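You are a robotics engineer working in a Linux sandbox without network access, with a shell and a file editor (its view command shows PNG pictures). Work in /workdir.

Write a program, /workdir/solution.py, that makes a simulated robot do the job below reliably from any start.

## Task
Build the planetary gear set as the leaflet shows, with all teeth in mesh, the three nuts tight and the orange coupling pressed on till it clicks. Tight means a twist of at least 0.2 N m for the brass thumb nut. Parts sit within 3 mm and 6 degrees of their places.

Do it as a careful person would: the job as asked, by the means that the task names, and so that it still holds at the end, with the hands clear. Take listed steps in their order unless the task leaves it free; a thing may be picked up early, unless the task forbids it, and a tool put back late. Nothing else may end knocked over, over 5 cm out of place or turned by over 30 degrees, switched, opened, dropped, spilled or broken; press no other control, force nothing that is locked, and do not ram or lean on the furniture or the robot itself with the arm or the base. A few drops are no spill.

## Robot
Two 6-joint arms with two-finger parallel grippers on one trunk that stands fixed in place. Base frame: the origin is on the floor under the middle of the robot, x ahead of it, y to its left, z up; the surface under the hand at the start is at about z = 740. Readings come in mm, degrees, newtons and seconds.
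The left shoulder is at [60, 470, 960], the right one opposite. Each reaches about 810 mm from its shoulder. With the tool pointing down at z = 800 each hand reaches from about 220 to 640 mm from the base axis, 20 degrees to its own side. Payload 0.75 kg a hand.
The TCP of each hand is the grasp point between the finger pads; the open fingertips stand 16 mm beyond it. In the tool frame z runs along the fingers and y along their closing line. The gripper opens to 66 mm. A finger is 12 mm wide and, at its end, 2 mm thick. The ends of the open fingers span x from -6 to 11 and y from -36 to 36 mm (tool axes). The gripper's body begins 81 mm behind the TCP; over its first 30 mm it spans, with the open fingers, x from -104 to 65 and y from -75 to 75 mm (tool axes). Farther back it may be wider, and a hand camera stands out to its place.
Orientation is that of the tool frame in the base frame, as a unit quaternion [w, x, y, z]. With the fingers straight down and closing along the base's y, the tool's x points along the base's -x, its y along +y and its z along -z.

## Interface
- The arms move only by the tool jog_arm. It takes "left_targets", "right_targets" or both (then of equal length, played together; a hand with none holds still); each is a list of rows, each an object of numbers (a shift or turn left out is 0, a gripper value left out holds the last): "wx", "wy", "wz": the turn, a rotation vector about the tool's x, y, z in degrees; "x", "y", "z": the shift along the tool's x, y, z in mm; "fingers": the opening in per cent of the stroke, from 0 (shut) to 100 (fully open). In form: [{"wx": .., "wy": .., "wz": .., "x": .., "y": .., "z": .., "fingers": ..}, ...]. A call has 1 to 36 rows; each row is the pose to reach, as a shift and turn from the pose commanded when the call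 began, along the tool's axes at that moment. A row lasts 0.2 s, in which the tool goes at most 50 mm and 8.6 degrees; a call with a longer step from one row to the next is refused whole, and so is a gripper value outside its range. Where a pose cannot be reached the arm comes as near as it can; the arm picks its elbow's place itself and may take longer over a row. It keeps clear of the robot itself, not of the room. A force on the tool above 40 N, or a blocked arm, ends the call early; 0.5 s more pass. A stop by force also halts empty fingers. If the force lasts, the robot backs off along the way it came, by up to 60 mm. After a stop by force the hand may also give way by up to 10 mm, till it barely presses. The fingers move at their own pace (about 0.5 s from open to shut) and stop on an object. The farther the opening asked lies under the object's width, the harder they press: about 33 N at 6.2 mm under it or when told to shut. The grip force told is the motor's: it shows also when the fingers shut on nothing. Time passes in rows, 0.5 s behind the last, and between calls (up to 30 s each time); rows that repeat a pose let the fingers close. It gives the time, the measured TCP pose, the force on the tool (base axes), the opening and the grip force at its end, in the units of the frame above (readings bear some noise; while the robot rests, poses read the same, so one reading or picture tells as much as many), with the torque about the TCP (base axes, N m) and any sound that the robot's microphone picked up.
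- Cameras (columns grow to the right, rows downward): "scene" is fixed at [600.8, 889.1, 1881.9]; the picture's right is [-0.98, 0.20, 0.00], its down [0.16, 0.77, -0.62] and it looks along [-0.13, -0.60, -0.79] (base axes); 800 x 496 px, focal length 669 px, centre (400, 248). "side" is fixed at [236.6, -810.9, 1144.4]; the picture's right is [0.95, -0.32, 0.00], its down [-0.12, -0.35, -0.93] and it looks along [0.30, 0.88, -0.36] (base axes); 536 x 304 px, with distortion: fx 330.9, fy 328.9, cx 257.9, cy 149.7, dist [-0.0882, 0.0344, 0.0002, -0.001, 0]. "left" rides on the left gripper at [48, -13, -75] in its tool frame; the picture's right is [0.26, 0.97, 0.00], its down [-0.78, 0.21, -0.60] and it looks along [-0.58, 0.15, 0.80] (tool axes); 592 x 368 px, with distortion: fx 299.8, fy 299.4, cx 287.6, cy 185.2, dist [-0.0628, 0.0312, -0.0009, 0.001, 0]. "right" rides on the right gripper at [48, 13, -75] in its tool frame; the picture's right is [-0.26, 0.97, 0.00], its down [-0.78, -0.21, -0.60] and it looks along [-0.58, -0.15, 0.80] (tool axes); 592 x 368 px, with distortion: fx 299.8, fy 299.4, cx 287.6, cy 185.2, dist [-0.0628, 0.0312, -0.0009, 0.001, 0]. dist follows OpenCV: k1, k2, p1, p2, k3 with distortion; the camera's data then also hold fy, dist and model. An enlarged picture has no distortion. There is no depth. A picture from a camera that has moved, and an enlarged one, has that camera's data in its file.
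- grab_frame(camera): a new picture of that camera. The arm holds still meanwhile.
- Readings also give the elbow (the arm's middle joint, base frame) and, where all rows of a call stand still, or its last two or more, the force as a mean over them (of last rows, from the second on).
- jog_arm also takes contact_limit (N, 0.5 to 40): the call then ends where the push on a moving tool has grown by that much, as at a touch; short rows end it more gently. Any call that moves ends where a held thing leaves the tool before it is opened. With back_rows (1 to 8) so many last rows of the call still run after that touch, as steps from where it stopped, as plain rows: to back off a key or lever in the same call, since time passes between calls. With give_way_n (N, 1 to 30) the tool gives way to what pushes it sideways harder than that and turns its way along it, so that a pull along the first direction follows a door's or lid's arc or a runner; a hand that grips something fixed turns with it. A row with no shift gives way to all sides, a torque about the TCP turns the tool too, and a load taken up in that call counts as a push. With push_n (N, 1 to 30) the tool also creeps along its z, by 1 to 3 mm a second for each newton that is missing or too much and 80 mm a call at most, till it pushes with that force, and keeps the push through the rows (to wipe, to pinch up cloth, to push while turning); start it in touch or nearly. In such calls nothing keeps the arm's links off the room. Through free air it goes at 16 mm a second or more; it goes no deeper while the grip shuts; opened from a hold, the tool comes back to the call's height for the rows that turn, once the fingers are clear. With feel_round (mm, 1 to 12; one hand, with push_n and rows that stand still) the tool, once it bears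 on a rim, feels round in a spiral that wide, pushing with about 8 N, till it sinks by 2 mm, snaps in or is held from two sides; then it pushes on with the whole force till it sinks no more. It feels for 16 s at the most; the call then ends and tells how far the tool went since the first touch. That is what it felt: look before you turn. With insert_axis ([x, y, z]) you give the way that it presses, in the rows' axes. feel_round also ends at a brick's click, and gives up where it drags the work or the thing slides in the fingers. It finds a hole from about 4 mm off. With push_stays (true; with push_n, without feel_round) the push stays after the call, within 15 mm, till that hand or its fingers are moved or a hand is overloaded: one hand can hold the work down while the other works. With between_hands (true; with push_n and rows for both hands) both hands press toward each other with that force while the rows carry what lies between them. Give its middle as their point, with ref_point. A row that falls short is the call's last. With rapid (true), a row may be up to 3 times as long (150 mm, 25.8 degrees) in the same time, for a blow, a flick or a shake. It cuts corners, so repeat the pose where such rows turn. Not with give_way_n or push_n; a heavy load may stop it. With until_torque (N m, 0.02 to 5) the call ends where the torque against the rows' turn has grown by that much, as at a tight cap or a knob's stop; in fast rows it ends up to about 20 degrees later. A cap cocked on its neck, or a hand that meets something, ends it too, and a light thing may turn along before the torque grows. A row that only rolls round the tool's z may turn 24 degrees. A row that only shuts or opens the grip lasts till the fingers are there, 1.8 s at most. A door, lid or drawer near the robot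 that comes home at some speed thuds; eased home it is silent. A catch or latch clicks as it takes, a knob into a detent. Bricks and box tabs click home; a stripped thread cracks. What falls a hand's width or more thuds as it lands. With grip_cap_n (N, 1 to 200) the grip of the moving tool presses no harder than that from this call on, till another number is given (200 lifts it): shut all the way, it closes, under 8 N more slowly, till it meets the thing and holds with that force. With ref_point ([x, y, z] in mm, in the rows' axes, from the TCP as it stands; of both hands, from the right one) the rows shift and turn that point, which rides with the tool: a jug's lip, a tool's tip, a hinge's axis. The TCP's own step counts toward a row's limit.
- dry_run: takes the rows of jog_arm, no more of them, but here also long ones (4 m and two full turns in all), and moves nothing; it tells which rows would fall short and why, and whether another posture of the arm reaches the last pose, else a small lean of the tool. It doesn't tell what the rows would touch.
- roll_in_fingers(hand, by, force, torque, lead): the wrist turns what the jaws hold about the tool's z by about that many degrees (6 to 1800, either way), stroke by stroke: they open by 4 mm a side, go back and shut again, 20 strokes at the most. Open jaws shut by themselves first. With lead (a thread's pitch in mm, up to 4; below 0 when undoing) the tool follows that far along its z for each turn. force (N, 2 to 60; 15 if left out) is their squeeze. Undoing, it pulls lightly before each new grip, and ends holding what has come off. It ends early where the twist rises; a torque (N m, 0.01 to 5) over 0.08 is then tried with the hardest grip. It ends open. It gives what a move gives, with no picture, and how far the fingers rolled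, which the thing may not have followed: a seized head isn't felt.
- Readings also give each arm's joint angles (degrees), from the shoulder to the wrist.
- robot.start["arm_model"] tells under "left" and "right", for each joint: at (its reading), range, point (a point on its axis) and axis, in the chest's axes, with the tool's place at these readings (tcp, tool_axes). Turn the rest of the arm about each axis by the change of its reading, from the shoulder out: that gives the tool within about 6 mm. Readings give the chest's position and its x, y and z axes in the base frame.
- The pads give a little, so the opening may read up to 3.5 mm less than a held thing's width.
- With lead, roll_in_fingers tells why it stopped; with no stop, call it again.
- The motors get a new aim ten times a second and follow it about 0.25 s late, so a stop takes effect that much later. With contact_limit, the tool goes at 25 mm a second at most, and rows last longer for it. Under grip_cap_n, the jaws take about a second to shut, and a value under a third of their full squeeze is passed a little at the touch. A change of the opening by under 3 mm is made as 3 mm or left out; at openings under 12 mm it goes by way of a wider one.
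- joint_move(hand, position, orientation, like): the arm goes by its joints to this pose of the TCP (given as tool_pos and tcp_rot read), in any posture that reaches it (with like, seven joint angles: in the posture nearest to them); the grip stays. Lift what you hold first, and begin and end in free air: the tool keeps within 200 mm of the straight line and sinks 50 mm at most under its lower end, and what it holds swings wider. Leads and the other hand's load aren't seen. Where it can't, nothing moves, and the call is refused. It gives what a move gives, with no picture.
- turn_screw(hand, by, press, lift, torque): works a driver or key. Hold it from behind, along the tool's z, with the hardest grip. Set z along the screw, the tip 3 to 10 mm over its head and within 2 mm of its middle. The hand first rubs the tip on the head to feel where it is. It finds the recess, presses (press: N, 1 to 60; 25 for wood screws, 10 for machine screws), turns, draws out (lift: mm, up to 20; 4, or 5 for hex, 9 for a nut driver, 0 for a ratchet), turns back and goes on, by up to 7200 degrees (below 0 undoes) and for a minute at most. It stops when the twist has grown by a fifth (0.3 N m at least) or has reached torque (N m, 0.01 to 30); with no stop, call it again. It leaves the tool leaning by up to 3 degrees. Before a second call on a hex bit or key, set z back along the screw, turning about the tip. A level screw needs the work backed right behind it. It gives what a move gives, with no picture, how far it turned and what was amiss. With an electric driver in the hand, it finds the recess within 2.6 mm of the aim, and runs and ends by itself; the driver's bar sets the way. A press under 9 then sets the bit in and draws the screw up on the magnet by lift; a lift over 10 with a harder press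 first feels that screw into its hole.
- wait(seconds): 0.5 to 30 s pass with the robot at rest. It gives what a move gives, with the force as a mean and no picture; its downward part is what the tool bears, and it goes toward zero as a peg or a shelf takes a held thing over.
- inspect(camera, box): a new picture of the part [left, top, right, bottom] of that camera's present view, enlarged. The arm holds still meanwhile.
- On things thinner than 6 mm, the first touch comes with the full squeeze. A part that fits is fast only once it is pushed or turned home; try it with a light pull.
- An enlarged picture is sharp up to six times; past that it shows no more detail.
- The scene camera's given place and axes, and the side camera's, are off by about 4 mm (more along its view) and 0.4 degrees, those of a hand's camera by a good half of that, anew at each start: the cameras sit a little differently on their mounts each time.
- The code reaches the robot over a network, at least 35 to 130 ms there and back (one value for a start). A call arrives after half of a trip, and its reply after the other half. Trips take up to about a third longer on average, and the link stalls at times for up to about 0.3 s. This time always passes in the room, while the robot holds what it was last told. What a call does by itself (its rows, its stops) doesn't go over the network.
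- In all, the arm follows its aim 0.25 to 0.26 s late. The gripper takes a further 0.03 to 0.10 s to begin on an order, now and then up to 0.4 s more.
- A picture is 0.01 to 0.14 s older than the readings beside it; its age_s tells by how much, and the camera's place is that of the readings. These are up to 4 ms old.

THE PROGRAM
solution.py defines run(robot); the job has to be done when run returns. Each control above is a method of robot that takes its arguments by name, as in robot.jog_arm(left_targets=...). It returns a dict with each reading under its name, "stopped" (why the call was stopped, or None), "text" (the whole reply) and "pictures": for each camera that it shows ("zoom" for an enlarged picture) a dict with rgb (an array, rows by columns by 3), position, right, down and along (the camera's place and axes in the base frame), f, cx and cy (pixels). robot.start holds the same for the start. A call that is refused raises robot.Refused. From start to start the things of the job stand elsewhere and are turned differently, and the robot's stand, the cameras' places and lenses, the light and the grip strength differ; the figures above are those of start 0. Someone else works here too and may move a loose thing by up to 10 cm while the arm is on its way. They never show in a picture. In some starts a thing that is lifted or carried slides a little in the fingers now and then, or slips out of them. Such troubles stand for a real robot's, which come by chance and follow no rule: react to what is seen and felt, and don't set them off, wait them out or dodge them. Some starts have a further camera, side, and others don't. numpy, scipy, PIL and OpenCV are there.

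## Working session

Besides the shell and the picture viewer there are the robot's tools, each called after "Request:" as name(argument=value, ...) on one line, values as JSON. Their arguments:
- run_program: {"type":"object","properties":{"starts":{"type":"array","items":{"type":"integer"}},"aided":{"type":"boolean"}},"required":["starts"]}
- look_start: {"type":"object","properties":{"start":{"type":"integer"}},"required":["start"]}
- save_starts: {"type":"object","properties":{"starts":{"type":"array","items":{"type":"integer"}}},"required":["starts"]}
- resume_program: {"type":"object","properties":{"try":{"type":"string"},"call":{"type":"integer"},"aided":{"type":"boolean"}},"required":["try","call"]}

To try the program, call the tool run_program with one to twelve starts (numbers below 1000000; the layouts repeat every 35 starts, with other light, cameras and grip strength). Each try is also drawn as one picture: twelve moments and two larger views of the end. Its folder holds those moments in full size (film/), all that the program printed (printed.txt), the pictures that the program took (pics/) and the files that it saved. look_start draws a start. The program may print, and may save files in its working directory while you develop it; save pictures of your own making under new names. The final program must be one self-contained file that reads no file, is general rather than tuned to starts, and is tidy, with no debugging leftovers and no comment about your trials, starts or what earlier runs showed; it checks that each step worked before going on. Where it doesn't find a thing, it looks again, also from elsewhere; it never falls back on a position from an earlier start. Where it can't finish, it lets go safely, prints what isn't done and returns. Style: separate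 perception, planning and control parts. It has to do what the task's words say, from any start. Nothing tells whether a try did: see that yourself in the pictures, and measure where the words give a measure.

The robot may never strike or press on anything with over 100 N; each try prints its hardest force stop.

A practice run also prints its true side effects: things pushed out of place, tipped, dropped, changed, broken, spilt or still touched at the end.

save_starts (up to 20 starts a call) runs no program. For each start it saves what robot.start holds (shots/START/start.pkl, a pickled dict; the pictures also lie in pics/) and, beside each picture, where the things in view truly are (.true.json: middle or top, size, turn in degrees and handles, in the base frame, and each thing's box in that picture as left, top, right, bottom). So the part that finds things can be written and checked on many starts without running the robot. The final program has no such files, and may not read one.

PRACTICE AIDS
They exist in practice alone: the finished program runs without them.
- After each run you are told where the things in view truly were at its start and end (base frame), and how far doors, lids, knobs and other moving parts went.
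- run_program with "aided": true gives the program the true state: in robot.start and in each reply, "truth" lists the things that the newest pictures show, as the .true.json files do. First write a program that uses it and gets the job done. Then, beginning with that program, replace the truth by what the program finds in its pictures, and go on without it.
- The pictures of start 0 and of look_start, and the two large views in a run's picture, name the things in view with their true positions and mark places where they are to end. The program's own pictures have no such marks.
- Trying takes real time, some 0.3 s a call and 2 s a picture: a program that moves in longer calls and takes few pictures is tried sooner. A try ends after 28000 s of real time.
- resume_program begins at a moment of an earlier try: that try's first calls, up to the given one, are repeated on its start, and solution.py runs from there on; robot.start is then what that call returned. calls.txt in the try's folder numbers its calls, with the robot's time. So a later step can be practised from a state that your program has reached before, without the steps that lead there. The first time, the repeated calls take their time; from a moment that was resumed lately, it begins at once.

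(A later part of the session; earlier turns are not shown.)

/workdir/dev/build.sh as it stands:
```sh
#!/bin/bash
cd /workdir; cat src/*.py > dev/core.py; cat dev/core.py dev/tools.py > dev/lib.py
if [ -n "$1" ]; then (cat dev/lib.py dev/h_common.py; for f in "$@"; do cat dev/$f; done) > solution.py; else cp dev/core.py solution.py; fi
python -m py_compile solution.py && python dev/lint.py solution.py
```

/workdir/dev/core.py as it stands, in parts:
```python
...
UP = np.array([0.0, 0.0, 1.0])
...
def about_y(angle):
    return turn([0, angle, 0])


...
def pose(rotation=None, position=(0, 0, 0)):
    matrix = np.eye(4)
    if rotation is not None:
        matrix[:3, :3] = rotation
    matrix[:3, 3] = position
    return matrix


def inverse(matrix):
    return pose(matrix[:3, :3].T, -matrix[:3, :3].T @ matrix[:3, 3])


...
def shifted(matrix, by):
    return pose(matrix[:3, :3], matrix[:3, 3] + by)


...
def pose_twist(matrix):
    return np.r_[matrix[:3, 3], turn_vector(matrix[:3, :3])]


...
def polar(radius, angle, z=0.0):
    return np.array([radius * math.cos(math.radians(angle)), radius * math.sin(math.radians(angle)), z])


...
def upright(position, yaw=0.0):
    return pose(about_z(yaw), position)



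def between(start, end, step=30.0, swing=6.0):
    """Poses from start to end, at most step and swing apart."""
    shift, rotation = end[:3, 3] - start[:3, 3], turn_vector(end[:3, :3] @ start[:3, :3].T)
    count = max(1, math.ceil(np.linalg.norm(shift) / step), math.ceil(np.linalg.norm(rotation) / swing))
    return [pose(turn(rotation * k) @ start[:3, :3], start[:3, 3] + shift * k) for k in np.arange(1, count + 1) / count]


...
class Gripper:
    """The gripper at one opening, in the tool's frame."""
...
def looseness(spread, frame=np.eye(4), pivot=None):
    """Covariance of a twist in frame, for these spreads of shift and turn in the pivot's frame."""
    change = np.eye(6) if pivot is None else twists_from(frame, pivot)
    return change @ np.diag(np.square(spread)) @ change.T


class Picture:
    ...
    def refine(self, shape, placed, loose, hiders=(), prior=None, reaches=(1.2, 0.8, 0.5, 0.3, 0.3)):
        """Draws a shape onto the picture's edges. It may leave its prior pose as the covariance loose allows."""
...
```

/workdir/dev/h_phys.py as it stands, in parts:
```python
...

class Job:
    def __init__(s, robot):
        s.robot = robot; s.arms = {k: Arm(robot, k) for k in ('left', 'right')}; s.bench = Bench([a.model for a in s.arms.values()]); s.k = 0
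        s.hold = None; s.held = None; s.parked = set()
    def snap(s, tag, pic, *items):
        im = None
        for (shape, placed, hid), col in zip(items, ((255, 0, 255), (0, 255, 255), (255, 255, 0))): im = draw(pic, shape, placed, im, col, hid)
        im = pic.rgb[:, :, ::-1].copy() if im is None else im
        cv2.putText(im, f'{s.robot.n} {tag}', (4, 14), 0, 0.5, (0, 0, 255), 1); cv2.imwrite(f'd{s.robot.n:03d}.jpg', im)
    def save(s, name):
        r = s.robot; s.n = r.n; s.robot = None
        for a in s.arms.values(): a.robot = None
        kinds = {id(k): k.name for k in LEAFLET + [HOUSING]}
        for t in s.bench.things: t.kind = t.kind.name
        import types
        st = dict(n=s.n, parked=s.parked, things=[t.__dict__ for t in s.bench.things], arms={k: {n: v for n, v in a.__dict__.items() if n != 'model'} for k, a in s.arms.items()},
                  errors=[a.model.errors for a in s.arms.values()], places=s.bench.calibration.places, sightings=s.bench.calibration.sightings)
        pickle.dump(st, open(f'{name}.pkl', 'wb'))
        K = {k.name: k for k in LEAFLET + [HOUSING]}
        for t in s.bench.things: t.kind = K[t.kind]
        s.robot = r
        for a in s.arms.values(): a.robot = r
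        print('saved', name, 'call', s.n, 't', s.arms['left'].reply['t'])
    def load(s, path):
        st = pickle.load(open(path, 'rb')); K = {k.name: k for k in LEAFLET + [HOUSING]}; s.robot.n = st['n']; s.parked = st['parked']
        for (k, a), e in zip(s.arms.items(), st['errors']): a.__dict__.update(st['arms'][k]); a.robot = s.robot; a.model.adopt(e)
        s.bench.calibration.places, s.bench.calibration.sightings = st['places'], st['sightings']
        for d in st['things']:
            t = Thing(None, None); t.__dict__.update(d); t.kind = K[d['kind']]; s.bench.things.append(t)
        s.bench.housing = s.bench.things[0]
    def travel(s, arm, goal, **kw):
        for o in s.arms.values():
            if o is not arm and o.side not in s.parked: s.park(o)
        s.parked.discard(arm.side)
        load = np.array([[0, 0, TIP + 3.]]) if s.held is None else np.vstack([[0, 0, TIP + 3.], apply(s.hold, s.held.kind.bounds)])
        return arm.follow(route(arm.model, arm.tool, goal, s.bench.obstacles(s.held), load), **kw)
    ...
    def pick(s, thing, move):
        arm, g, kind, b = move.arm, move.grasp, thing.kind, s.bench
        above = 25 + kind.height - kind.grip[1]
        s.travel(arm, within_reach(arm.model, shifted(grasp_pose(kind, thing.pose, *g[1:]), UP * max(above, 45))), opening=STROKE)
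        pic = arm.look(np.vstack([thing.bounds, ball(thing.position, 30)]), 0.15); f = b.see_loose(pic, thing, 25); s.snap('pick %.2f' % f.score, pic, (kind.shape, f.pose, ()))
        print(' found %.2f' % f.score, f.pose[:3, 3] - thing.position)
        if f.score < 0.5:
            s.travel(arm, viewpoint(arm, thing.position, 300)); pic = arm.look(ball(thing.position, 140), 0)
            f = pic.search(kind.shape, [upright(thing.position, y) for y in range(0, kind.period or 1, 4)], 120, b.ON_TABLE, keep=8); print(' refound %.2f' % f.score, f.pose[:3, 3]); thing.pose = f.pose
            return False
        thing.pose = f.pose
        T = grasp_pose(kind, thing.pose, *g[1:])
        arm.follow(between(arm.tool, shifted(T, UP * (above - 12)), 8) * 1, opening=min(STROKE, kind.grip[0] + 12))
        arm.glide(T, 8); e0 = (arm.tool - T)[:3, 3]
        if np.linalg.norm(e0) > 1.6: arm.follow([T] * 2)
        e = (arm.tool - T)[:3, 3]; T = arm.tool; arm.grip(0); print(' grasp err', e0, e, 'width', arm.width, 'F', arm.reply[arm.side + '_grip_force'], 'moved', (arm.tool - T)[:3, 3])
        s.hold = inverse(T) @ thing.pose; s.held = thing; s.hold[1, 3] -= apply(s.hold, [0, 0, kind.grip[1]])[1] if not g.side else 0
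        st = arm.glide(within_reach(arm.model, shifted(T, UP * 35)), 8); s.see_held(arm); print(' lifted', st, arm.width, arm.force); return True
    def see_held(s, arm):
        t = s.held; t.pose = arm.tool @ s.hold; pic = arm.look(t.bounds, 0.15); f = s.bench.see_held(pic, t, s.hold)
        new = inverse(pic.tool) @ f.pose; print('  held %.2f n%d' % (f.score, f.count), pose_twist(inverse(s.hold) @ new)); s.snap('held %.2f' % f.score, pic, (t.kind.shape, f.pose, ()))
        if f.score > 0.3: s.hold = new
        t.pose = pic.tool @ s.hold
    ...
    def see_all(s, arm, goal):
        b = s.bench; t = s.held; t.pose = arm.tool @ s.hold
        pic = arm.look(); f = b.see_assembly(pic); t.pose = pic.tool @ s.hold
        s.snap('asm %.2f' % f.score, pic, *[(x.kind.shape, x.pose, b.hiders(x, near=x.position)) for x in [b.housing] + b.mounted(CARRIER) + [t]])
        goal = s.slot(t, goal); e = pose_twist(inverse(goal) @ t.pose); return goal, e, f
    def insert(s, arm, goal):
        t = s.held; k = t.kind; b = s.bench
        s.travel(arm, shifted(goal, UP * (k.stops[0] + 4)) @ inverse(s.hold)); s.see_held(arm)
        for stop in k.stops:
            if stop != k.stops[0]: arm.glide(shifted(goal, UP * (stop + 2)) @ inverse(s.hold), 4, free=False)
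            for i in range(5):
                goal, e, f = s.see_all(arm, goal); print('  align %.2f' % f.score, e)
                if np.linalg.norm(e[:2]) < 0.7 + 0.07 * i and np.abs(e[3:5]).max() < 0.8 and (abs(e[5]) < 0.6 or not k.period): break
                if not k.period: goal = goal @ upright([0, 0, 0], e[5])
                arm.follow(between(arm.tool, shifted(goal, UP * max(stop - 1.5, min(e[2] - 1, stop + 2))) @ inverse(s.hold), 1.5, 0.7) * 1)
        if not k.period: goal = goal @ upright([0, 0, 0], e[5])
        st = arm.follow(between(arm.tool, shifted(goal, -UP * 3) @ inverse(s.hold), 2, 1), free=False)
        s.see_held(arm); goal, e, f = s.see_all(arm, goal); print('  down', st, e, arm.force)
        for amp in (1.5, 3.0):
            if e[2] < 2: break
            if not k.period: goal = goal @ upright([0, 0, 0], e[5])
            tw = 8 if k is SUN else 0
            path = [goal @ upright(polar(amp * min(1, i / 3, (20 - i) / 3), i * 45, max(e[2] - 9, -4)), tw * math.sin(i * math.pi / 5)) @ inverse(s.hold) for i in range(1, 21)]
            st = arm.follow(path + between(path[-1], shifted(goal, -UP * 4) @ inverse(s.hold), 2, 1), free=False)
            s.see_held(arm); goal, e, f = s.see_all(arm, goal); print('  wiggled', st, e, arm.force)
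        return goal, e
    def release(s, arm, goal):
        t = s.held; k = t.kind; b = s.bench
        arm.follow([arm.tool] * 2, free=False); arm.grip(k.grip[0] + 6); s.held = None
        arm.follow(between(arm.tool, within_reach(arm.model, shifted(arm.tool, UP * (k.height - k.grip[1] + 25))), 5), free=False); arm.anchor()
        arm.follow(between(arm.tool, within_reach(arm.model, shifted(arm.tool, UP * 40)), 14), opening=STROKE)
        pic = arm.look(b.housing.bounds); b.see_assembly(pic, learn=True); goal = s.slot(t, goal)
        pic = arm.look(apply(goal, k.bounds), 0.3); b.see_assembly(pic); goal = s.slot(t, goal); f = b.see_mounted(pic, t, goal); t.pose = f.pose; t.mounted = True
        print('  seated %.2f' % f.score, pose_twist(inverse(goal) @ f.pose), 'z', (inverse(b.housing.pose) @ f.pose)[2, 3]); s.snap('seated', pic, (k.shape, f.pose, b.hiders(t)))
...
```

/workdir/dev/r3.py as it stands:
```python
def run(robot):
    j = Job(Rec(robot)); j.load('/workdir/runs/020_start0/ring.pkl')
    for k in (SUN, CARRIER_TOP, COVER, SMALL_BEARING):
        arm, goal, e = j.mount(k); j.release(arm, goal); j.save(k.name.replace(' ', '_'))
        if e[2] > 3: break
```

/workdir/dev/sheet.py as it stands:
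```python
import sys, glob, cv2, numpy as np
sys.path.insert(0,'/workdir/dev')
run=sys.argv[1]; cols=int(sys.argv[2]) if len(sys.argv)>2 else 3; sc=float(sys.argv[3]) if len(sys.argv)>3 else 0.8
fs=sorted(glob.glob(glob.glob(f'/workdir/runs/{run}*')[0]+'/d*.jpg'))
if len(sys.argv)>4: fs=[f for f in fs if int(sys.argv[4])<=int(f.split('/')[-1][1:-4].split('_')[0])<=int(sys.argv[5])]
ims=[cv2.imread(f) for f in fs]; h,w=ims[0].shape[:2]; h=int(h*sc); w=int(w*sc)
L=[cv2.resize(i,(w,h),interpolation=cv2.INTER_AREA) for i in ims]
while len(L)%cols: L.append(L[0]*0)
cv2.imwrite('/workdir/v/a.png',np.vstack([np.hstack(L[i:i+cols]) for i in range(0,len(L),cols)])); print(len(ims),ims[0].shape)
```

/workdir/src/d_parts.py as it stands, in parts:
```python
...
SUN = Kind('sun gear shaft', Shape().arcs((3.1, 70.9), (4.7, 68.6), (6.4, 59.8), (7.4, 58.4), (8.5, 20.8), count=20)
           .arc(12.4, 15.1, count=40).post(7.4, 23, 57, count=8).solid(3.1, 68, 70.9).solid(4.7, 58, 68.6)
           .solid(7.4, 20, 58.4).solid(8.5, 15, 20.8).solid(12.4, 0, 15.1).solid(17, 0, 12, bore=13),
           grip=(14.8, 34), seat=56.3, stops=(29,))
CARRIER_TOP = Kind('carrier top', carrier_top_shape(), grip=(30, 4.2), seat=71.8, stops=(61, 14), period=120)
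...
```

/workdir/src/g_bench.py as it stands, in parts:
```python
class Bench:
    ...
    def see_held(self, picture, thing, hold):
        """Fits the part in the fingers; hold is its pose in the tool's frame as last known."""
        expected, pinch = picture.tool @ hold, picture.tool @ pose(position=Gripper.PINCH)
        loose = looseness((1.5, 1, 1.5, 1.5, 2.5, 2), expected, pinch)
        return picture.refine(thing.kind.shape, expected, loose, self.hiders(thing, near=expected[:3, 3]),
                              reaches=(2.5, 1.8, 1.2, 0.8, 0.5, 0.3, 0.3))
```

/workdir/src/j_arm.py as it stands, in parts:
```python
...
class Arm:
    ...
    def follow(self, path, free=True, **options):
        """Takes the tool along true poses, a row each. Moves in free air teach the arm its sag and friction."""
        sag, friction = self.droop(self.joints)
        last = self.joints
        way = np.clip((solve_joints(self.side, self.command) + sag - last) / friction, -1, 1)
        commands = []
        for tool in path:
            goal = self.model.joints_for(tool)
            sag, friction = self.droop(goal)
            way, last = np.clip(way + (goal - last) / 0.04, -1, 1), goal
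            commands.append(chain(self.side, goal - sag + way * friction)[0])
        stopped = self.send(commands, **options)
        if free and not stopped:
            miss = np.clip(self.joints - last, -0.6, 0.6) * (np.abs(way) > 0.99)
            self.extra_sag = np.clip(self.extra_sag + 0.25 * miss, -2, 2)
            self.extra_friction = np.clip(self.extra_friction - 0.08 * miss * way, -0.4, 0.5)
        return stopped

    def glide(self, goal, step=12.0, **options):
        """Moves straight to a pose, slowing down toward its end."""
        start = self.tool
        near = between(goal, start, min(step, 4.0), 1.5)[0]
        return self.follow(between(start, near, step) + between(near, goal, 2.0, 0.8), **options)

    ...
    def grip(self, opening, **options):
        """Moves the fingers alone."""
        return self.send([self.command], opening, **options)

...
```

Request:
resume_program(try="020_start0", call=367)

```text
start 0: the program ran to its end; ended at 522 s after 26 calls; force stops 0; side effects: none; picture: runs/021_start0/film.png
truly, at the start (base frame, mm): gear housing middle [489.0, 44.0, 790.0], turned -92.0 degrees; large bearing middle [431.0, 230.0, 746.0], turned -111.0 degrees; planet carrier middle [472.0, 442.0, 762.0], turned 176.0 degrees; planet pin middle [543.0, 169.0, 756.0], turned -72.0 degrees; bronze bush middle [491.0, 276.0, 749.0], turned 170.0 degrees; planet gear middle [297.0, 392.0, 748.0], turned -13.0 degrees; planet pin middle [671.0, 353.0, 756.0], turned -100.0 degrees; bronze bush middle [373.0, 359.0, 749.0], turned -44.0 degrees; planet gear middle [324.0, -14.0, 748.0], turned -109.0 degrees; planet pin middle [438.0, 351.0, 756.0], turned 20.0 degrees; bronze bush middle [477.0,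 369.0, 749.0], turned 54.0 degrees; planet gear middle [404.0, 308.0, 748.0], turned 176.0 degrees; ring gear middle [522.0, -142.0, 749.0], turned 6.0 degrees; sun gear shaft middle [278.0, 331.0, 775.0], turned 134.0 degrees; carrier top middle [599.0, -301.0, 745.0], turned 168.0 degrees; housing cover middle [318.0, -160.0, 756.0], turned -86.0 degrees
truly, at the end (base frame, mm): gear housing middle [437.0, 108.0, 790.0], turned -92.0 degrees; large bearing middle [437.0, 104.0, 776.0], turned -107.0 degrees; planet carrier middle [436.0, 112.0, 793.0], turned 90.0 degrees; planet pin middle [463.0, 90.0, 802.0], turned -79.0 degrees; bronze bush middle [436.0, 135.0, 803.0], turned 129.0 degrees; planet gear middle [410.0, 90.0, 804.0], turned 4.0 degrees; planet pin middle [411.0, 90.0, 802.0], turned -145.0 degrees; bronze bush middle [411.0, 90.0, 803.0], turned -86.0 degrees; planet gear middle [435.0, 134.0, 804.0], turned -81.0 degrees; planet pin middle [436.0, 135.0, 803.0], turned -13.0 degrees; bronze bush middle [463.0, 90.0, 803.0], turned 22.0 degrees; planet gear middle [463.0, 91.0, 804.0], turned 159.0 degrees; ring gear middle [428.0, 100.0, 803.0], turned 28.0 degrees; sun gear shaft middle [445.0, 101.0, 843.0], turned 120.0 degrees; carrier top middle [599.0, -301.0, 745.0], turned 168.0 degrees; housing cover middle [318.0, -160.0, 756.0], turned -86.0 degrees
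sun gear shaft left cost 0.0 [  0.   -31.46   0.     0.  ] plan 0.0s
 found 0.76 [-5.35 -3.41 -0.43]
 grasp err [-0.15 -0.74 -0.08] [-0.15 -0.74 -0.08] width 13.4 F 32.4 moved [ 0.41  0.26 -0.28]
  held 0.78 n104 [-0.41 -0.26 -0.16  0.06  0.51  0.  ]
 lifted None 13.4 [ 1.  -1.2 -7.8]
  held 0.78 n104 [-0.01  0.06 -0.05  0.04  0.04 -0.  ]
  align 0.72 [-0.54  0.27 31.96  0.29  0.14 -0.03]
  held 0.32 n103 [ 1.19 -0.21  1.04 -0.47 -1.73 -0.  ]
  down None [ 7.97 -2.41 13.08 -1.22 -3.61  0.18] [ 2.9 -0.9 15.8]
  held 0.37 n105 [ 0.03  0.01  0.75 -0.37 -1.18  0.01]
  wiggled None [ 8.36 -2.96 11.67 -1.32 -2.97  0.52] [ 1.9 -2.2 15.8]
  held 0.30 n102 [ 0.69 -0.07  0.38 -0.03 -0.62  0.01]
  wiggled None [ 8.07 -2.62 11.07 -0.86 -2.39  0.34] [ 2.7 -1.7 15.9]
  seated 0.34 [ 0.98  0.29 28.11  0.49 -1.28 -0.  ] z 84.40478206750299
saved sun_gear_shaft call 393 t 521.6
```

```bash
cd /workdir && python dev/sheet.py 021 3 0.8
```

```text
11 (373, 592, 3)
```

View /workdir/v/a.png

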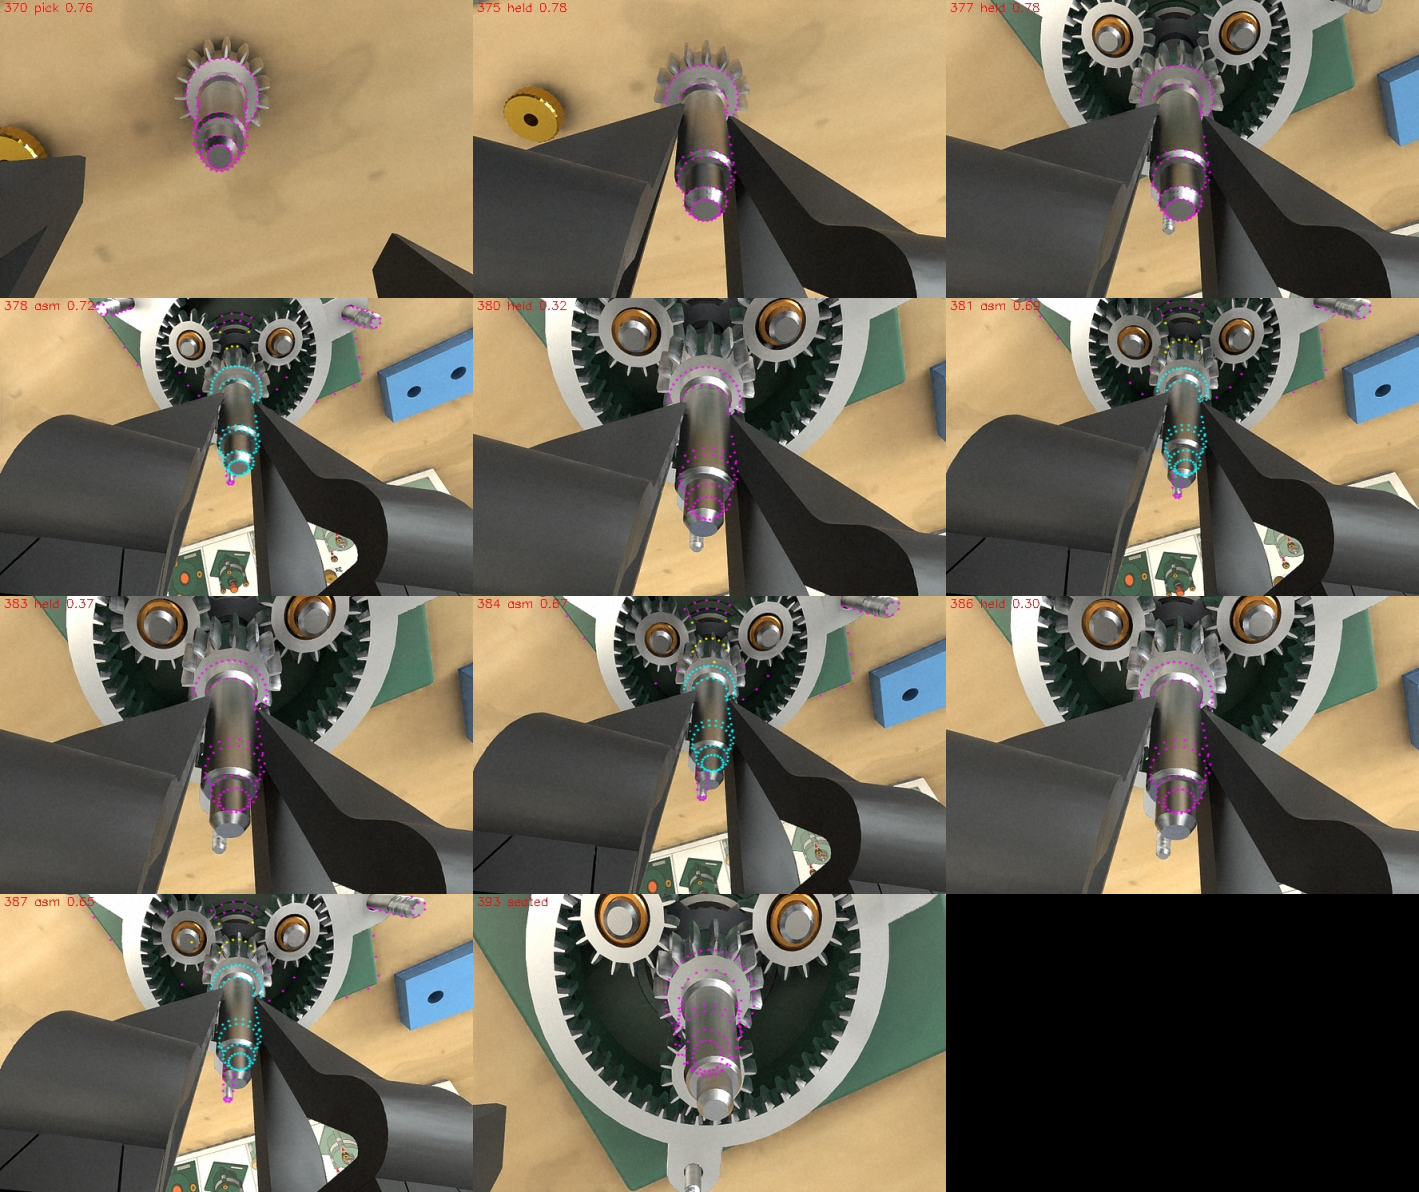

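```bash
cd /workdir && ls runs/021_start0/pics runs/021_start0/film runs/020_start0/pics; ls v | head -50
```

```text
runs/020_start0/pics:
383_zoom.json
383_zoom.png
387_zoom.json
387_zoom.png
392_zoom.json
392_zoom.png
394_zoom.json
394_zoom.png
395_zoom.json
395_zoom.png
397_zoom.json
397_zoom.png
399_zoom.json
399_zoom.png
401_zoom.json
401_zoom.png
403_zoom.json
403_zoom.png
407_zoom.json
407_zoom.png
408_zoom.json
408_zoom.png
413_zoom.json
413_zoom.png
414_zoom.json
414_zoom.png

runs/021_start0/film:
00_435s.png
01_435s.png
02_459s.png
03_459s.png
04_459s.png
05_485s.png
06_485s.png
07_514s.png
08_514s.png
09_514s.png
10_522s.png
11_522s.png

runs/021_start0/pics:
415_zoom.json
415_zoom.png
419_zoom.json
419_zoom.png
424_zoom.json
424_zoom.png
426_zoom.json
426_zoom.png
427_zoom.json
427_zoom.png
429_zoom.json
429_zoom.png
430_zoom.json
430_zoom.png
432_zoom.json
432_zoom.png
433_zoom.json
433_zoom.png
436_zoom.json
436_zoom.png
437_zoom.json
437_zoom.png
442_zoom.json
442_zoom.png
443_zoom.json
443_zoom.png
a.png
b.png
leaflet.png
m0.png
m1.png
m2.png
m3.png
```

View /workdir/runs/021_start0/film.png

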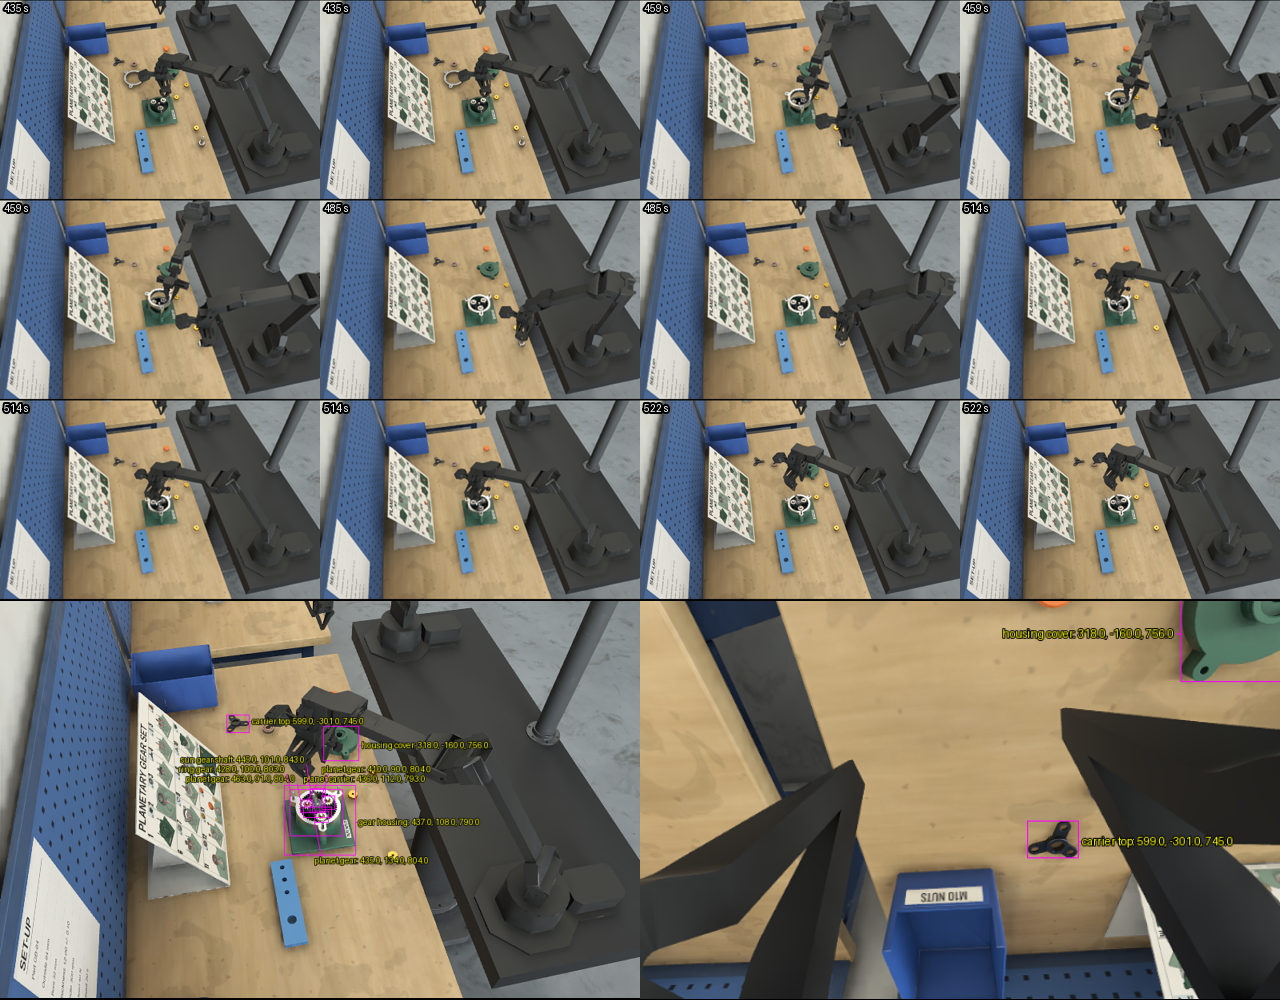

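View /workdir/v/leaflet.png

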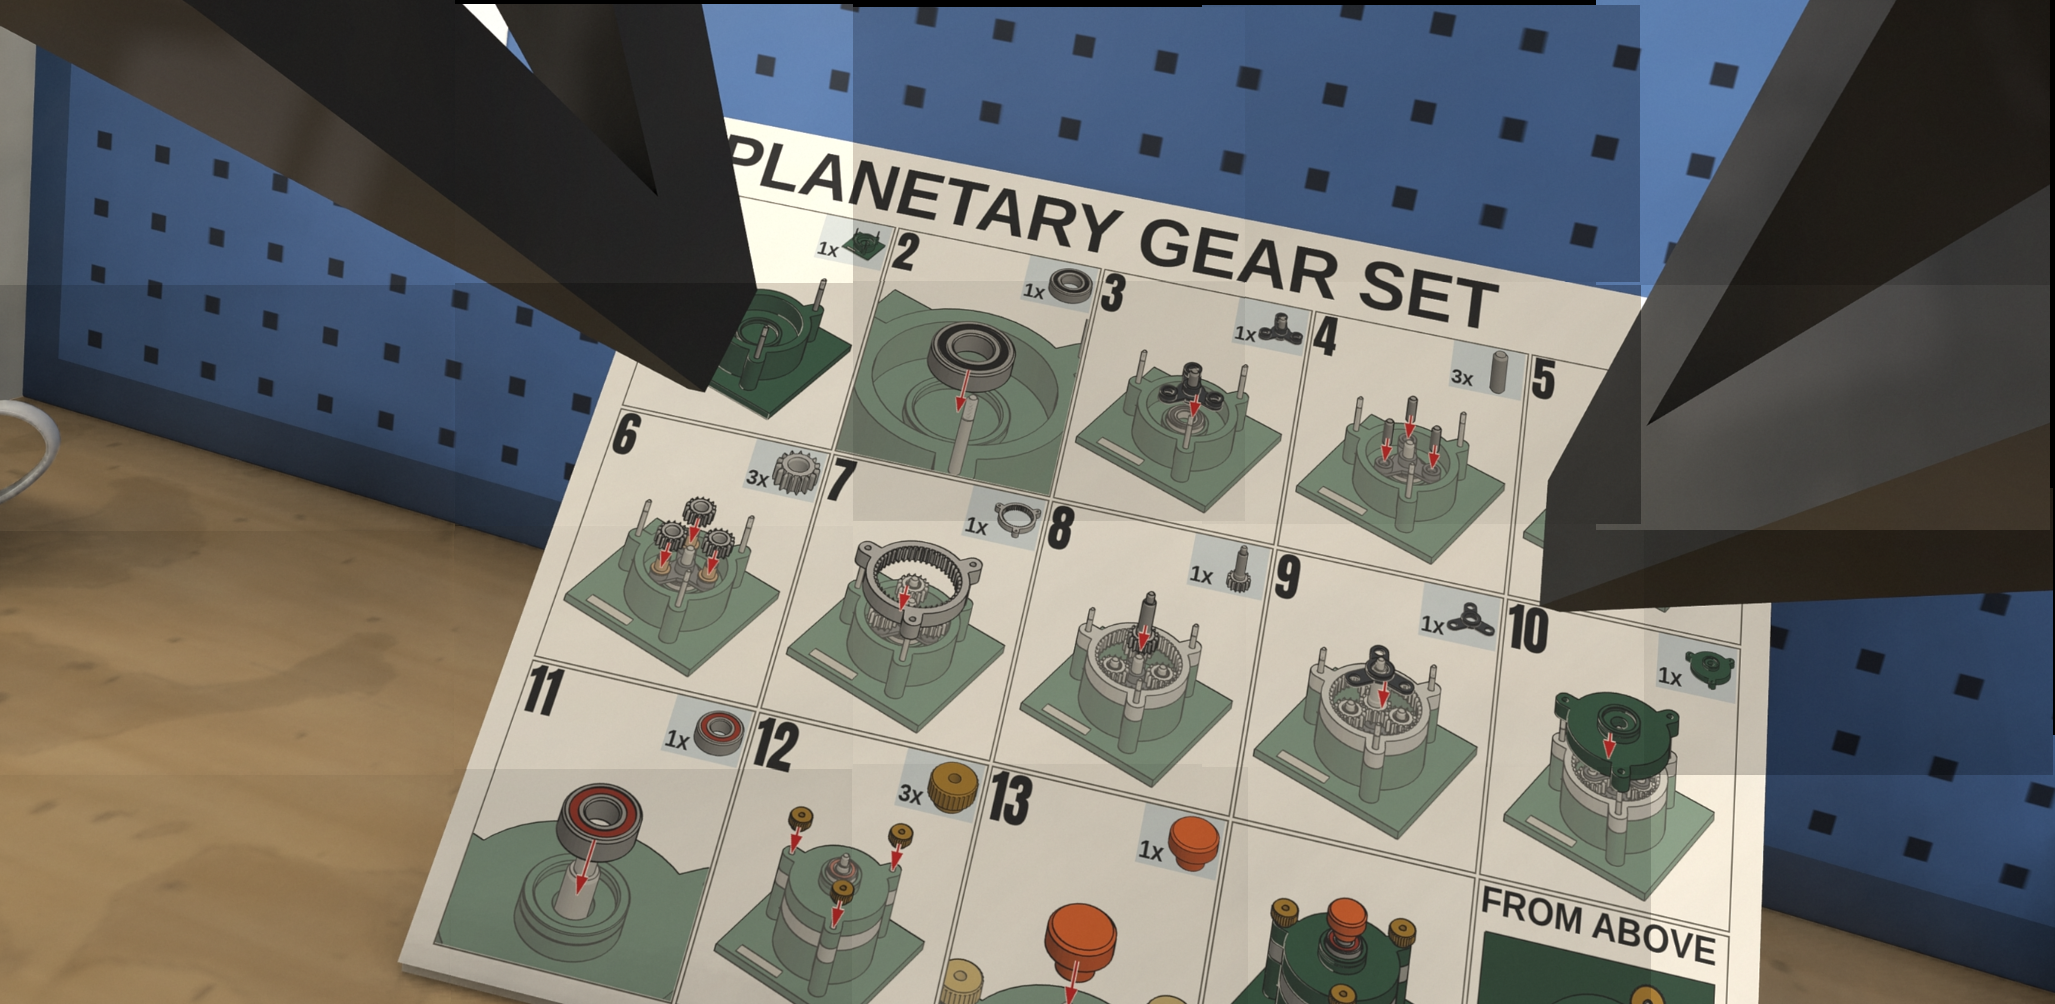

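```bash
cd /workdir && python -c "
import cv2,numpy as np
fs=['runs/021_start0/pics/426_zoom.png','runs/021_start0/pics/429_zoom.png','runs/021_start0/pics/436_zoom.png','runs/021_start0/pics/443_zoom.png']
I=[cv2.resize(cv2.imread(f)[:300,100:500],None,fx=2,fy=2,interpolation=cv2.INTER_CUBIC) for f in fs]
cv2.imwrite('v/b.png',np.vstack([np.hstack(I[:2]),np.hstack(I[2:])]))"
```

```text
(no output)
```

View /workdir/v/b.png

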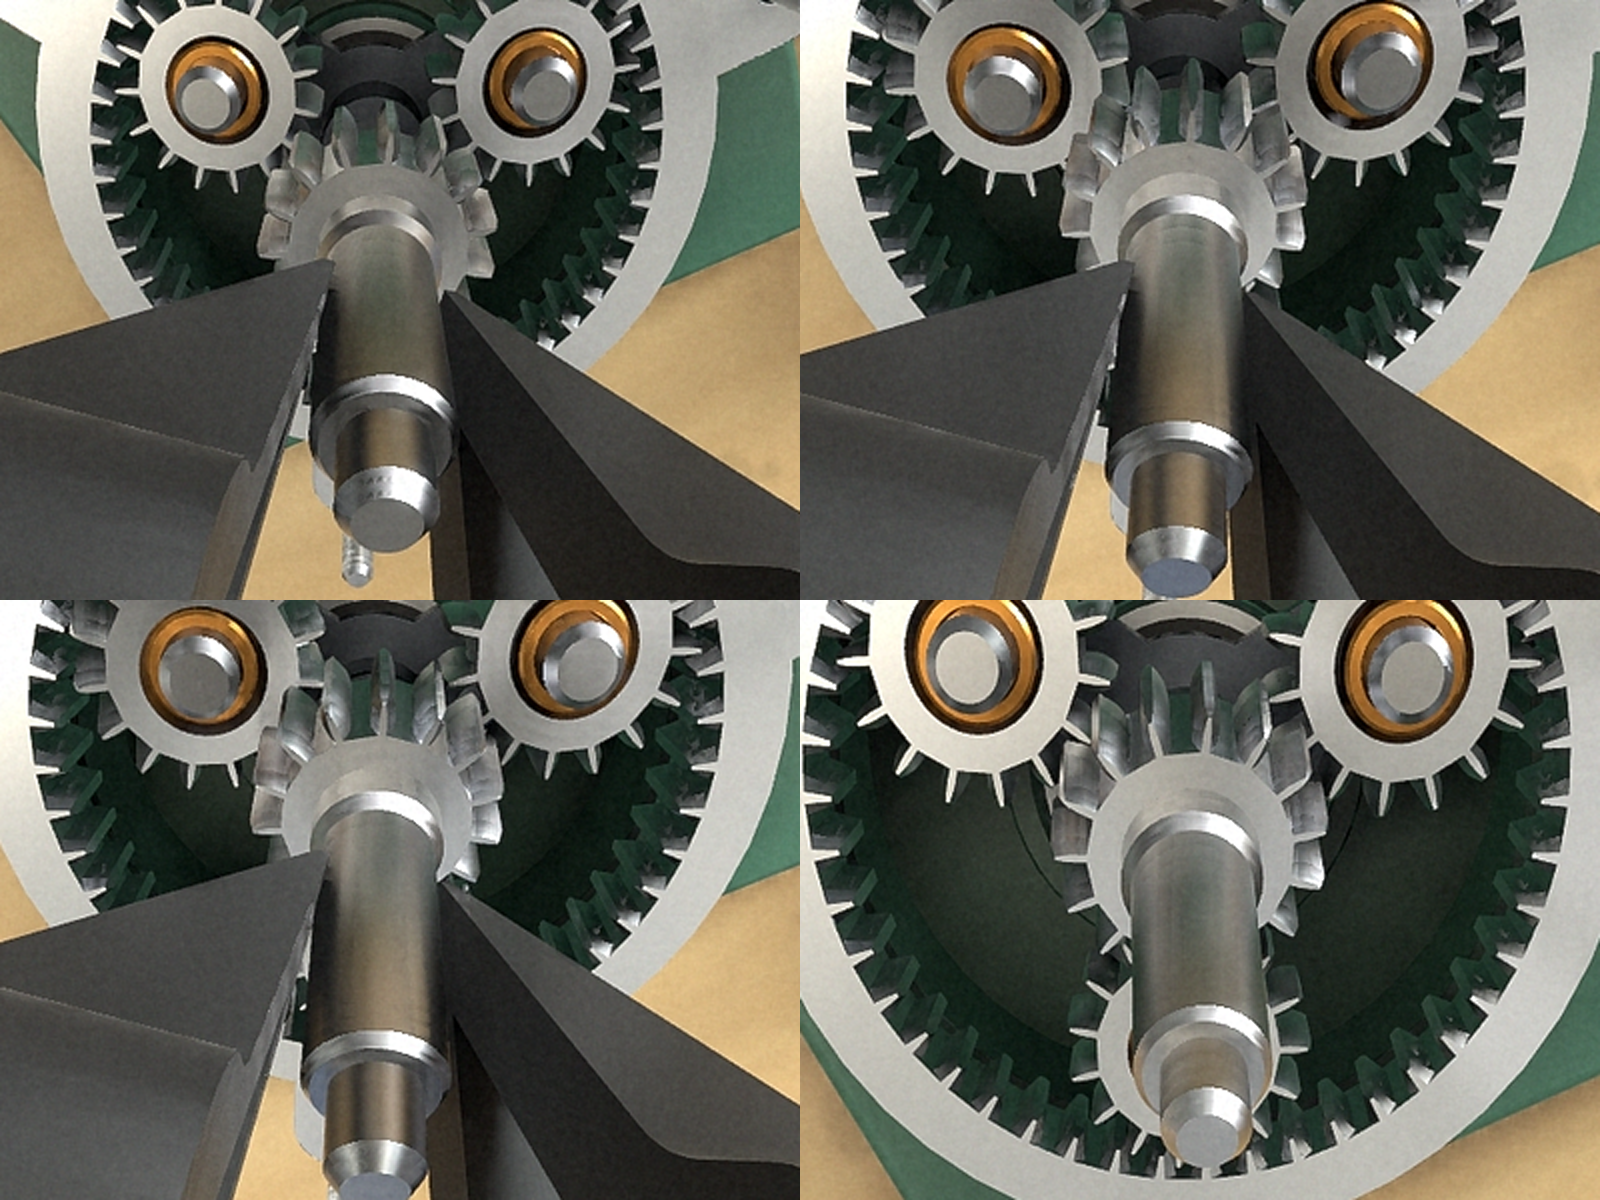

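```bash
cd /workdir; ls -ld --time-style=full-iso runs/019* runs/020* runs/021*; ls -l --time-style=full-iso runs/021_start0/d*.jpg runs/020_start0/d*.jpg | awk '{print $7,$9}'
```

```text
drwxr-xr-x 4 agent agent 4096 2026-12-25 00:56:14.332190511 +0000 runs/019_start0
drwxr-xr-x 4 agent agent 4096 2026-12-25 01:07:57.768216221 +0000 runs/020_start0
drwxr-xr-x 4 agent agent 4096 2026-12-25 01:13:31.212228408 +0000 runs/021_start0
01:05:23.065485341 runs/020_start0/d341.jpg
01:05:37.184093690 runs/020_start0/d346.jpg
01:05:51.271380430 runs/020_start0/d348.jpg
01:05:53.152422978 runs/020_start0/d349.jpg
01:06:01.752800006 runs/020_start0/d351.jpg
01:06:10.219998511 runs/020_start0/d353.jpg
01:06:17.682834216 runs/020_start0/d355.jpg
01:06:23.640835621 runs/020_start0/d357.jpg
01:06:57.598742247 runs/020_start0/d360.jpg
01:06:59.849390943 runs/020_start0/d361.jpg
01:07:21.198736500 runs/020_start0/d367.jpg
01:10:42.303366663 runs/021_start0/d370.jpg
01:10:51.024902844 runs/021_start0/d375.jpg
01:10:59.849847038 runs/021_start0/d377.jpg
01:11:01.006424439 runs/021_start0/d378.jpg
01:11:17.023334044 runs/021_start0/d380.jpg
01:11:18.486417417 runs/021_start0/d381.jpg
01:11:54.869504828 runs/021_start0/d383.jpg
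01:11:57.374102489 runs/021_start0/d384.jpg
01:12:36.381266624 runs/021_start0/d386.jpg
01:12:38.245290383 runs/021_start0/d387.jpg
01:12:59.188541634 runs/021_start0/d393.jpg
```

```bash
cd /workdir && python - <<'EOF'
import re
p='src/j_arm.py'; s=open(p).read()
s=s.replace("""            miss = np.clip(self.joints - last, -0.6, 0.6) * (np.abs(way) > 0.99)
            self.extra_sag = np.clip(self.extra_sag + 0.25 * miss, -2, 2)
            self.extra_friction = np.clip(self.extra_friction - 0.08 * miss * way, -0.4, 0.5)
""","""            miss = (self.joints - last) * (np.abs(way) > 0.99)
            scatter = np.clip(miss, -0.3, 0.3)
            self.extra_sag = np.clip(self.extra_sag + 0.3 * scatter + 0.8 * (miss - scatter), -4, 4)
            self.extra_friction = np.clip(self.extra_friction - 0.08 * scatter * way, -0.4, 0.5)
""")
open(p,'w').write(s)
p='dev/h_phys.py'; s=open(p).read()
s=s.replace("st = dict(n=s.n, parked=s.parked,","st = dict(n=s.n, parked=s.parked, hold=s.hold, held=s.bench.things.index(s.held) if s.held else None, extra=getattr(s,'extra',None),")
s=s.replace("        s.bench.housing = s.bench.things[0]\n","        s.bench.housing = s.bench.things[0]; s.hold = st.get('hold'); s.held = None if st.get('held') is None else s.bench.things[st['held']]; s.extra = st.get('extra')\n")
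s=s.replace("T = arm.tool; arm.grip(0); print(' grasp err'","T = arm.tool; s.sag0 = arm.extra_sag.copy(); arm.grip(0); print(' grasp err'")
s=s.replace("arm.grip(k.grip[0] + 6); s.held = None","arm.grip(k.grip[0] + 6); s.held = None; print('  sag', arm.extra_sag, getattr(s, 'sag0', 0)); arm.extra_sag = getattr(s, 'sag0', arm.extra_sag)")
a=s.index("    def insert(s"); b=s.index("    def release(s")
s=s[:a]+'''    def align(s, arm, goal, height):
        t = s.held; k = t.kind
        for i in range(5):
            goal, e, f = s.see_all(arm, goal); print('  align %.2f' % f.score, e)
            if not k.period: goal = goal @ upright([0, 0, 0], e[5])
            if np.linalg.norm(e[:2]) < 0.7 + 0.07 * i and np.abs(e[3:5]).max() < 0.8 and (abs(e[5]) < 0.6 or not k.period): break
            arm.follow(between(arm.tool, shifted(goal, UP * max(height - 1.5, min(e[2] - 1, height + 2))) @ inverse(s.hold), 1.5, 0.7) * 1)
        return goal
    def err(s, arm, goal): return pose_twist(inverse(goal) @ arm.tool @ s.hold)
    def insert(s, arm, goal):
        t = s.held; k = t.kind; b = s.bench
        s.travel(arm, shifted(goal, UP * (k.stops[0] + 6)) @ inverse(s.hold)); s.see_held(arm)
        goal = s.align(arm, goal, k.stops[0]); s.extra = goal; s.save('above_' + k.name.replace(' ', '_'))
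        return s.lower(arm, goal)
    def lower(s, arm, goal):
        t = s.held; k = t.kind
        for catch in CATCH[k.name]:
            if s.err(arm, goal)[2] > catch + 12:
                arm.glide(shifted(goal, UP * (catch + 6)) @ inverse(s.hold), 4, free=False); goal = s.align(arm, goal, catch + 5)
            low = max(catch - 7, -3)
            for i, amp in enumerate((0, 1.5, 3.0)):
                h = s.err(arm, goal)[2]
                if k is SUN:
                    tw = 26 * (-1) ** i; path = [goal @ upright([0, 0, low + (min(h, catch + 3) - low) * max(0, 1 - j / 6)], tw * j / 13) for j in range(14)]; goal = goal @ upright([0, 0, 0], tw)
                elif amp: path = [goal @ upright(polar(amp * min(1, j / 3, (16 - j) / 3), j * 45, low)) for j in range(1, 17)]
                else: path = [shifted(goal, UP * low)]
                path = [p @ inverse(s.hold) for p in path]
                st = arm.follow(between(arm.tool, path[0], 2, 1) + path[1:], free=False); e = s.err(arm, goal); print('  catch', catch, amp, st, e, arm.force, arm.reply['text'][-90:] if 'sound' in arm.reply['text'].lower() else '')
                if e[2] < max(catch - 4, 1.5): break
                s.see_held(arm)
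            else: return goal, e
        if low > -3:
            while e[2] > 1.5:
                h = e[2]; st = arm.follow(between(arm.tool, shifted(goal, UP * max(h - 12, -3)) @ inverse(s.hold), 2, 1), free=False); e = s.err(arm, goal); print('  down', st, e, arm.force)
                if e[2] > h - 2: break
        s.see_held(arm); goal, e, f = s.see_all(arm, goal); print('  home', e)
        return goal, e
'''+s[b:]
s=s.replace("class Job:","CATCH = {'sun gear shaft': (15.2,), 'carrier top': (55, 7.7), 'housing cover': (40, 29), 'small bearing': (28, 17, 4.4)}\nclass Job:")
open(p,'w').write(s)
p='src/d_parts.py'; s=open(p).read()
s=s.replace("seat=56.3, stops=(29,))","seat=56.3, stops=(25,))")
open(p,'w').write(s)
p='src/g_bench.py'; s=open(p).read()
a=s.index("        expected, pinch = picture.tool @ hold")
s=s[:a]+'''        pinch, hiders = picture.tool @ pose(position=Gripper.PINCH), self.hiders(thing, near=(picture.tool @ hold)[:3, 3])
        fits = []
        for slide, tip in ((0, 0), (0, 6), (0, -6), (-3, 0), (3, 0), (0, 12), (0, -12), (-3, 8), (-3, -8), (3, 8), (3, -8)):
            expected = pinch @ pose(about_y(tip), [0, 0, slide]) @ inverse(pinch) @ picture.tool @ hold
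            fits.append(picture.refine(thing.kind.shape, expected, looseness((1.5, 1, 1.5, 1.5, 2.5, 2), expected, pinch),
                                       hiders, reaches=(2.5, 1.8, 1.2, 0.8, 0.5, 0.3, 0.3)))
            if fits[-1].score > 0.65:
                break
        return max(fits, key=merit_of)
'''
open(p,'w').write(s)
EOF
dev/build.sh h_phys.py r3.py
```

```text
(no output)
```

Request:
resume_program(try="020_start0", call=367)

```text
start 0: the program ran to its end; ended at 519 s after 27 calls; force stops 0; side effects: none; picture: runs/022_start0/film.png
truly, at the start (base frame, mm): gear housing middle [489.0, 44.0, 790.0], turned -92.0 degrees; large bearing middle [431.0, 230.0, 746.0], turned -111.0 degrees; planet carrier middle [472.0, 442.0, 762.0], turned 176.0 degrees; planet pin middle [543.0, 169.0, 756.0], turned -72.0 degrees; bronze bush middle [491.0, 276.0, 749.0], turned 170.0 degrees; planet gear middle [297.0, 392.0, 748.0], turned -13.0 degrees; planet pin middle [671.0, 353.0, 756.0], turned -100.0 degrees; bronze bush middle [373.0, 359.0, 749.0], turned -44.0 degrees; planet gear middle [324.0, -14.0, 748.0], turned -109.0 degrees; planet pin middle [438.0, 351.0, 756.0], turned 20.0 degrees; bronze bush middle [477.0, 369.0, 749.0], turned 54.0 degrees; planet gear middle [404.0, 308.0, 748.0], turned 176.0 degrees; ring gear middle [522.0, -142.0, 749.0], turned 6.0 degrees; sun gear shaft middle [278.0, 331.0, 775.0], turned 134.0 degrees; carrier top middle [599.0, -301.0, 745.0], turned 168.0 degrees; housing cover middle [318.0, -160.0, 756.0], turned -86.0 degrees
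truly, at the end (base frame, mm): gear housing middle [437.0, 108.0, 790.0], turned -92.0 degrees; large bearing middle [437.0, 104.0, 776.0], turned -106.0 degrees; planet carrier middle [437.0, 111.0, 793.0], turned 93.0 degrees; planet pin middle [464.0, 89.0, 802.0], turned -73.0 degrees; bronze bush middle [436.0, 133.0, 803.0], turned 132.0 degrees; planet gear middle [412.0, 87.0, 804.0], turned -9.0 degrees; planet pin middle [412.0, 88.0, 802.0], turned -145.0 degrees; bronze bush middle [412.0, 87.0, 803.0], turned -90.0 degrees; planet gear middle [435.0, 133.0, 804.0], turned -78.0 degrees; planet pin middle [436.0, 133.0, 802.0], turned -11.0 degrees; bronze bush middle [464.0, 90.0, 803.0], turned 28.0 degrees; planet gear middle [464.0, 90.0, 804.0], turned 162.0 degrees; ring gear middle [428.0, 99.0, 803.0], turned 28.0 degrees; sun gear shaft middle [429.0, 107.0, 842.0], turned 147.0 degrees; carrier top middle [599.0, -301.0, 745.0], turned 168.0 degrees; housing cover middle [318.0, -160.0, 756.0], turned -86.0 degrees
sun gear shaft left cost 0.0 [  0.   -31.46   0.     0.  ] plan 0.0s
 found 0.79 [-5.2  -3.59 -0.44]
 grasp err [-0.6  -0.43  0.33] [-0.6  -0.43  0.33] width 13.4 F 33.1 moved [-0.19  0.48 -0.88]
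  held 0.78 n102 [-0.08 -0.43  0.34 -0.05  0.36 -0.  ]
 lifted None 13.4 [ 0.9 -1.5 -7.7]
  held 0.77 n102 [-0.04  0.01  0.04  0.03  0.01 -0.  ]
  align 0.70 [-0.67  1.48 30.49  0.54 -0.03  0.41]
  align 0.71 [-0.43  1.19 24.4   0.48 -0.01  0.34]
  align 0.74 [-0.72 -0.05 21.78  0.17 -0.01 -0.07]
saved above_sun_gear_shaft call 382 t 500.3
  catch 15.2 0 None [ 0.93 -0.83 13.68 -0.44 -0.33 -0.1 ] [ 1.3 -1.4  3.5] 
  held 0.76 n103 [-0.17 -0.01  0.24 -0.1   0.04 -0.  ]
  catch 15.2 1.5 None [ 1.43  0.35 13.   -0.24 -0.25  0.78] [-0.2  0.6 10. ] 
  held 0.80 n102 [ 0.38  0.27  0.12 -0.   -1.17 -0.01]
  catch 15.2 3.0 None [ 0.66 -0.85 13.5  -0.68 -0.12  0.16] [10.2 -8.7  0.8] 
  held 0.76 n104 [ 0.31 -0.43  0.16 -0.7  -0.62  0.  ]
  sag [ 0.04 -0.01  0.34 -0.05 -0.14  0.09] [ 0.09 -0.03  0.14 -0.37 -0.1   0.56]
  seated 0.34 [-0.08 -1.02 14.46 -0.85  0.43 -0.  ] z 70.75840060324663
saved sun_gear_shaft call 394 t 518.6
```

```bash
cd /workdir && ls runs/022_start0/pics/*.png | tail -7 && python -c "
import cv2,numpy as np,glob
fs=sorted(glob.glob('runs/022_start0/pics/*.png'))
fs=[fs[-6],fs[-5],fs[-4],fs[-3],fs[-2],fs[-1]]
I=[cv2.resize(cv2.imread(f)[:260,120:470],None,fx=1.8,fy=1.8,interpolation=cv2.INTER_CUBIC) for f in fs]
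cv2.imwrite('v/b.png',np.vstack([np.hstack(I[:3]),np.hstack(I[3:])]))"
```

```text
runs/022_start0/pics/429_zoom.png
runs/022_start0/pics/431_zoom.png
runs/022_start0/pics/434_zoom.png
runs/022_start0/pics/436_zoom.png
runs/022_start0/pics/438_zoom.png
runs/022_start0/pics/443_zoom.png
runs/022_start0/pics/444_zoom.png
```

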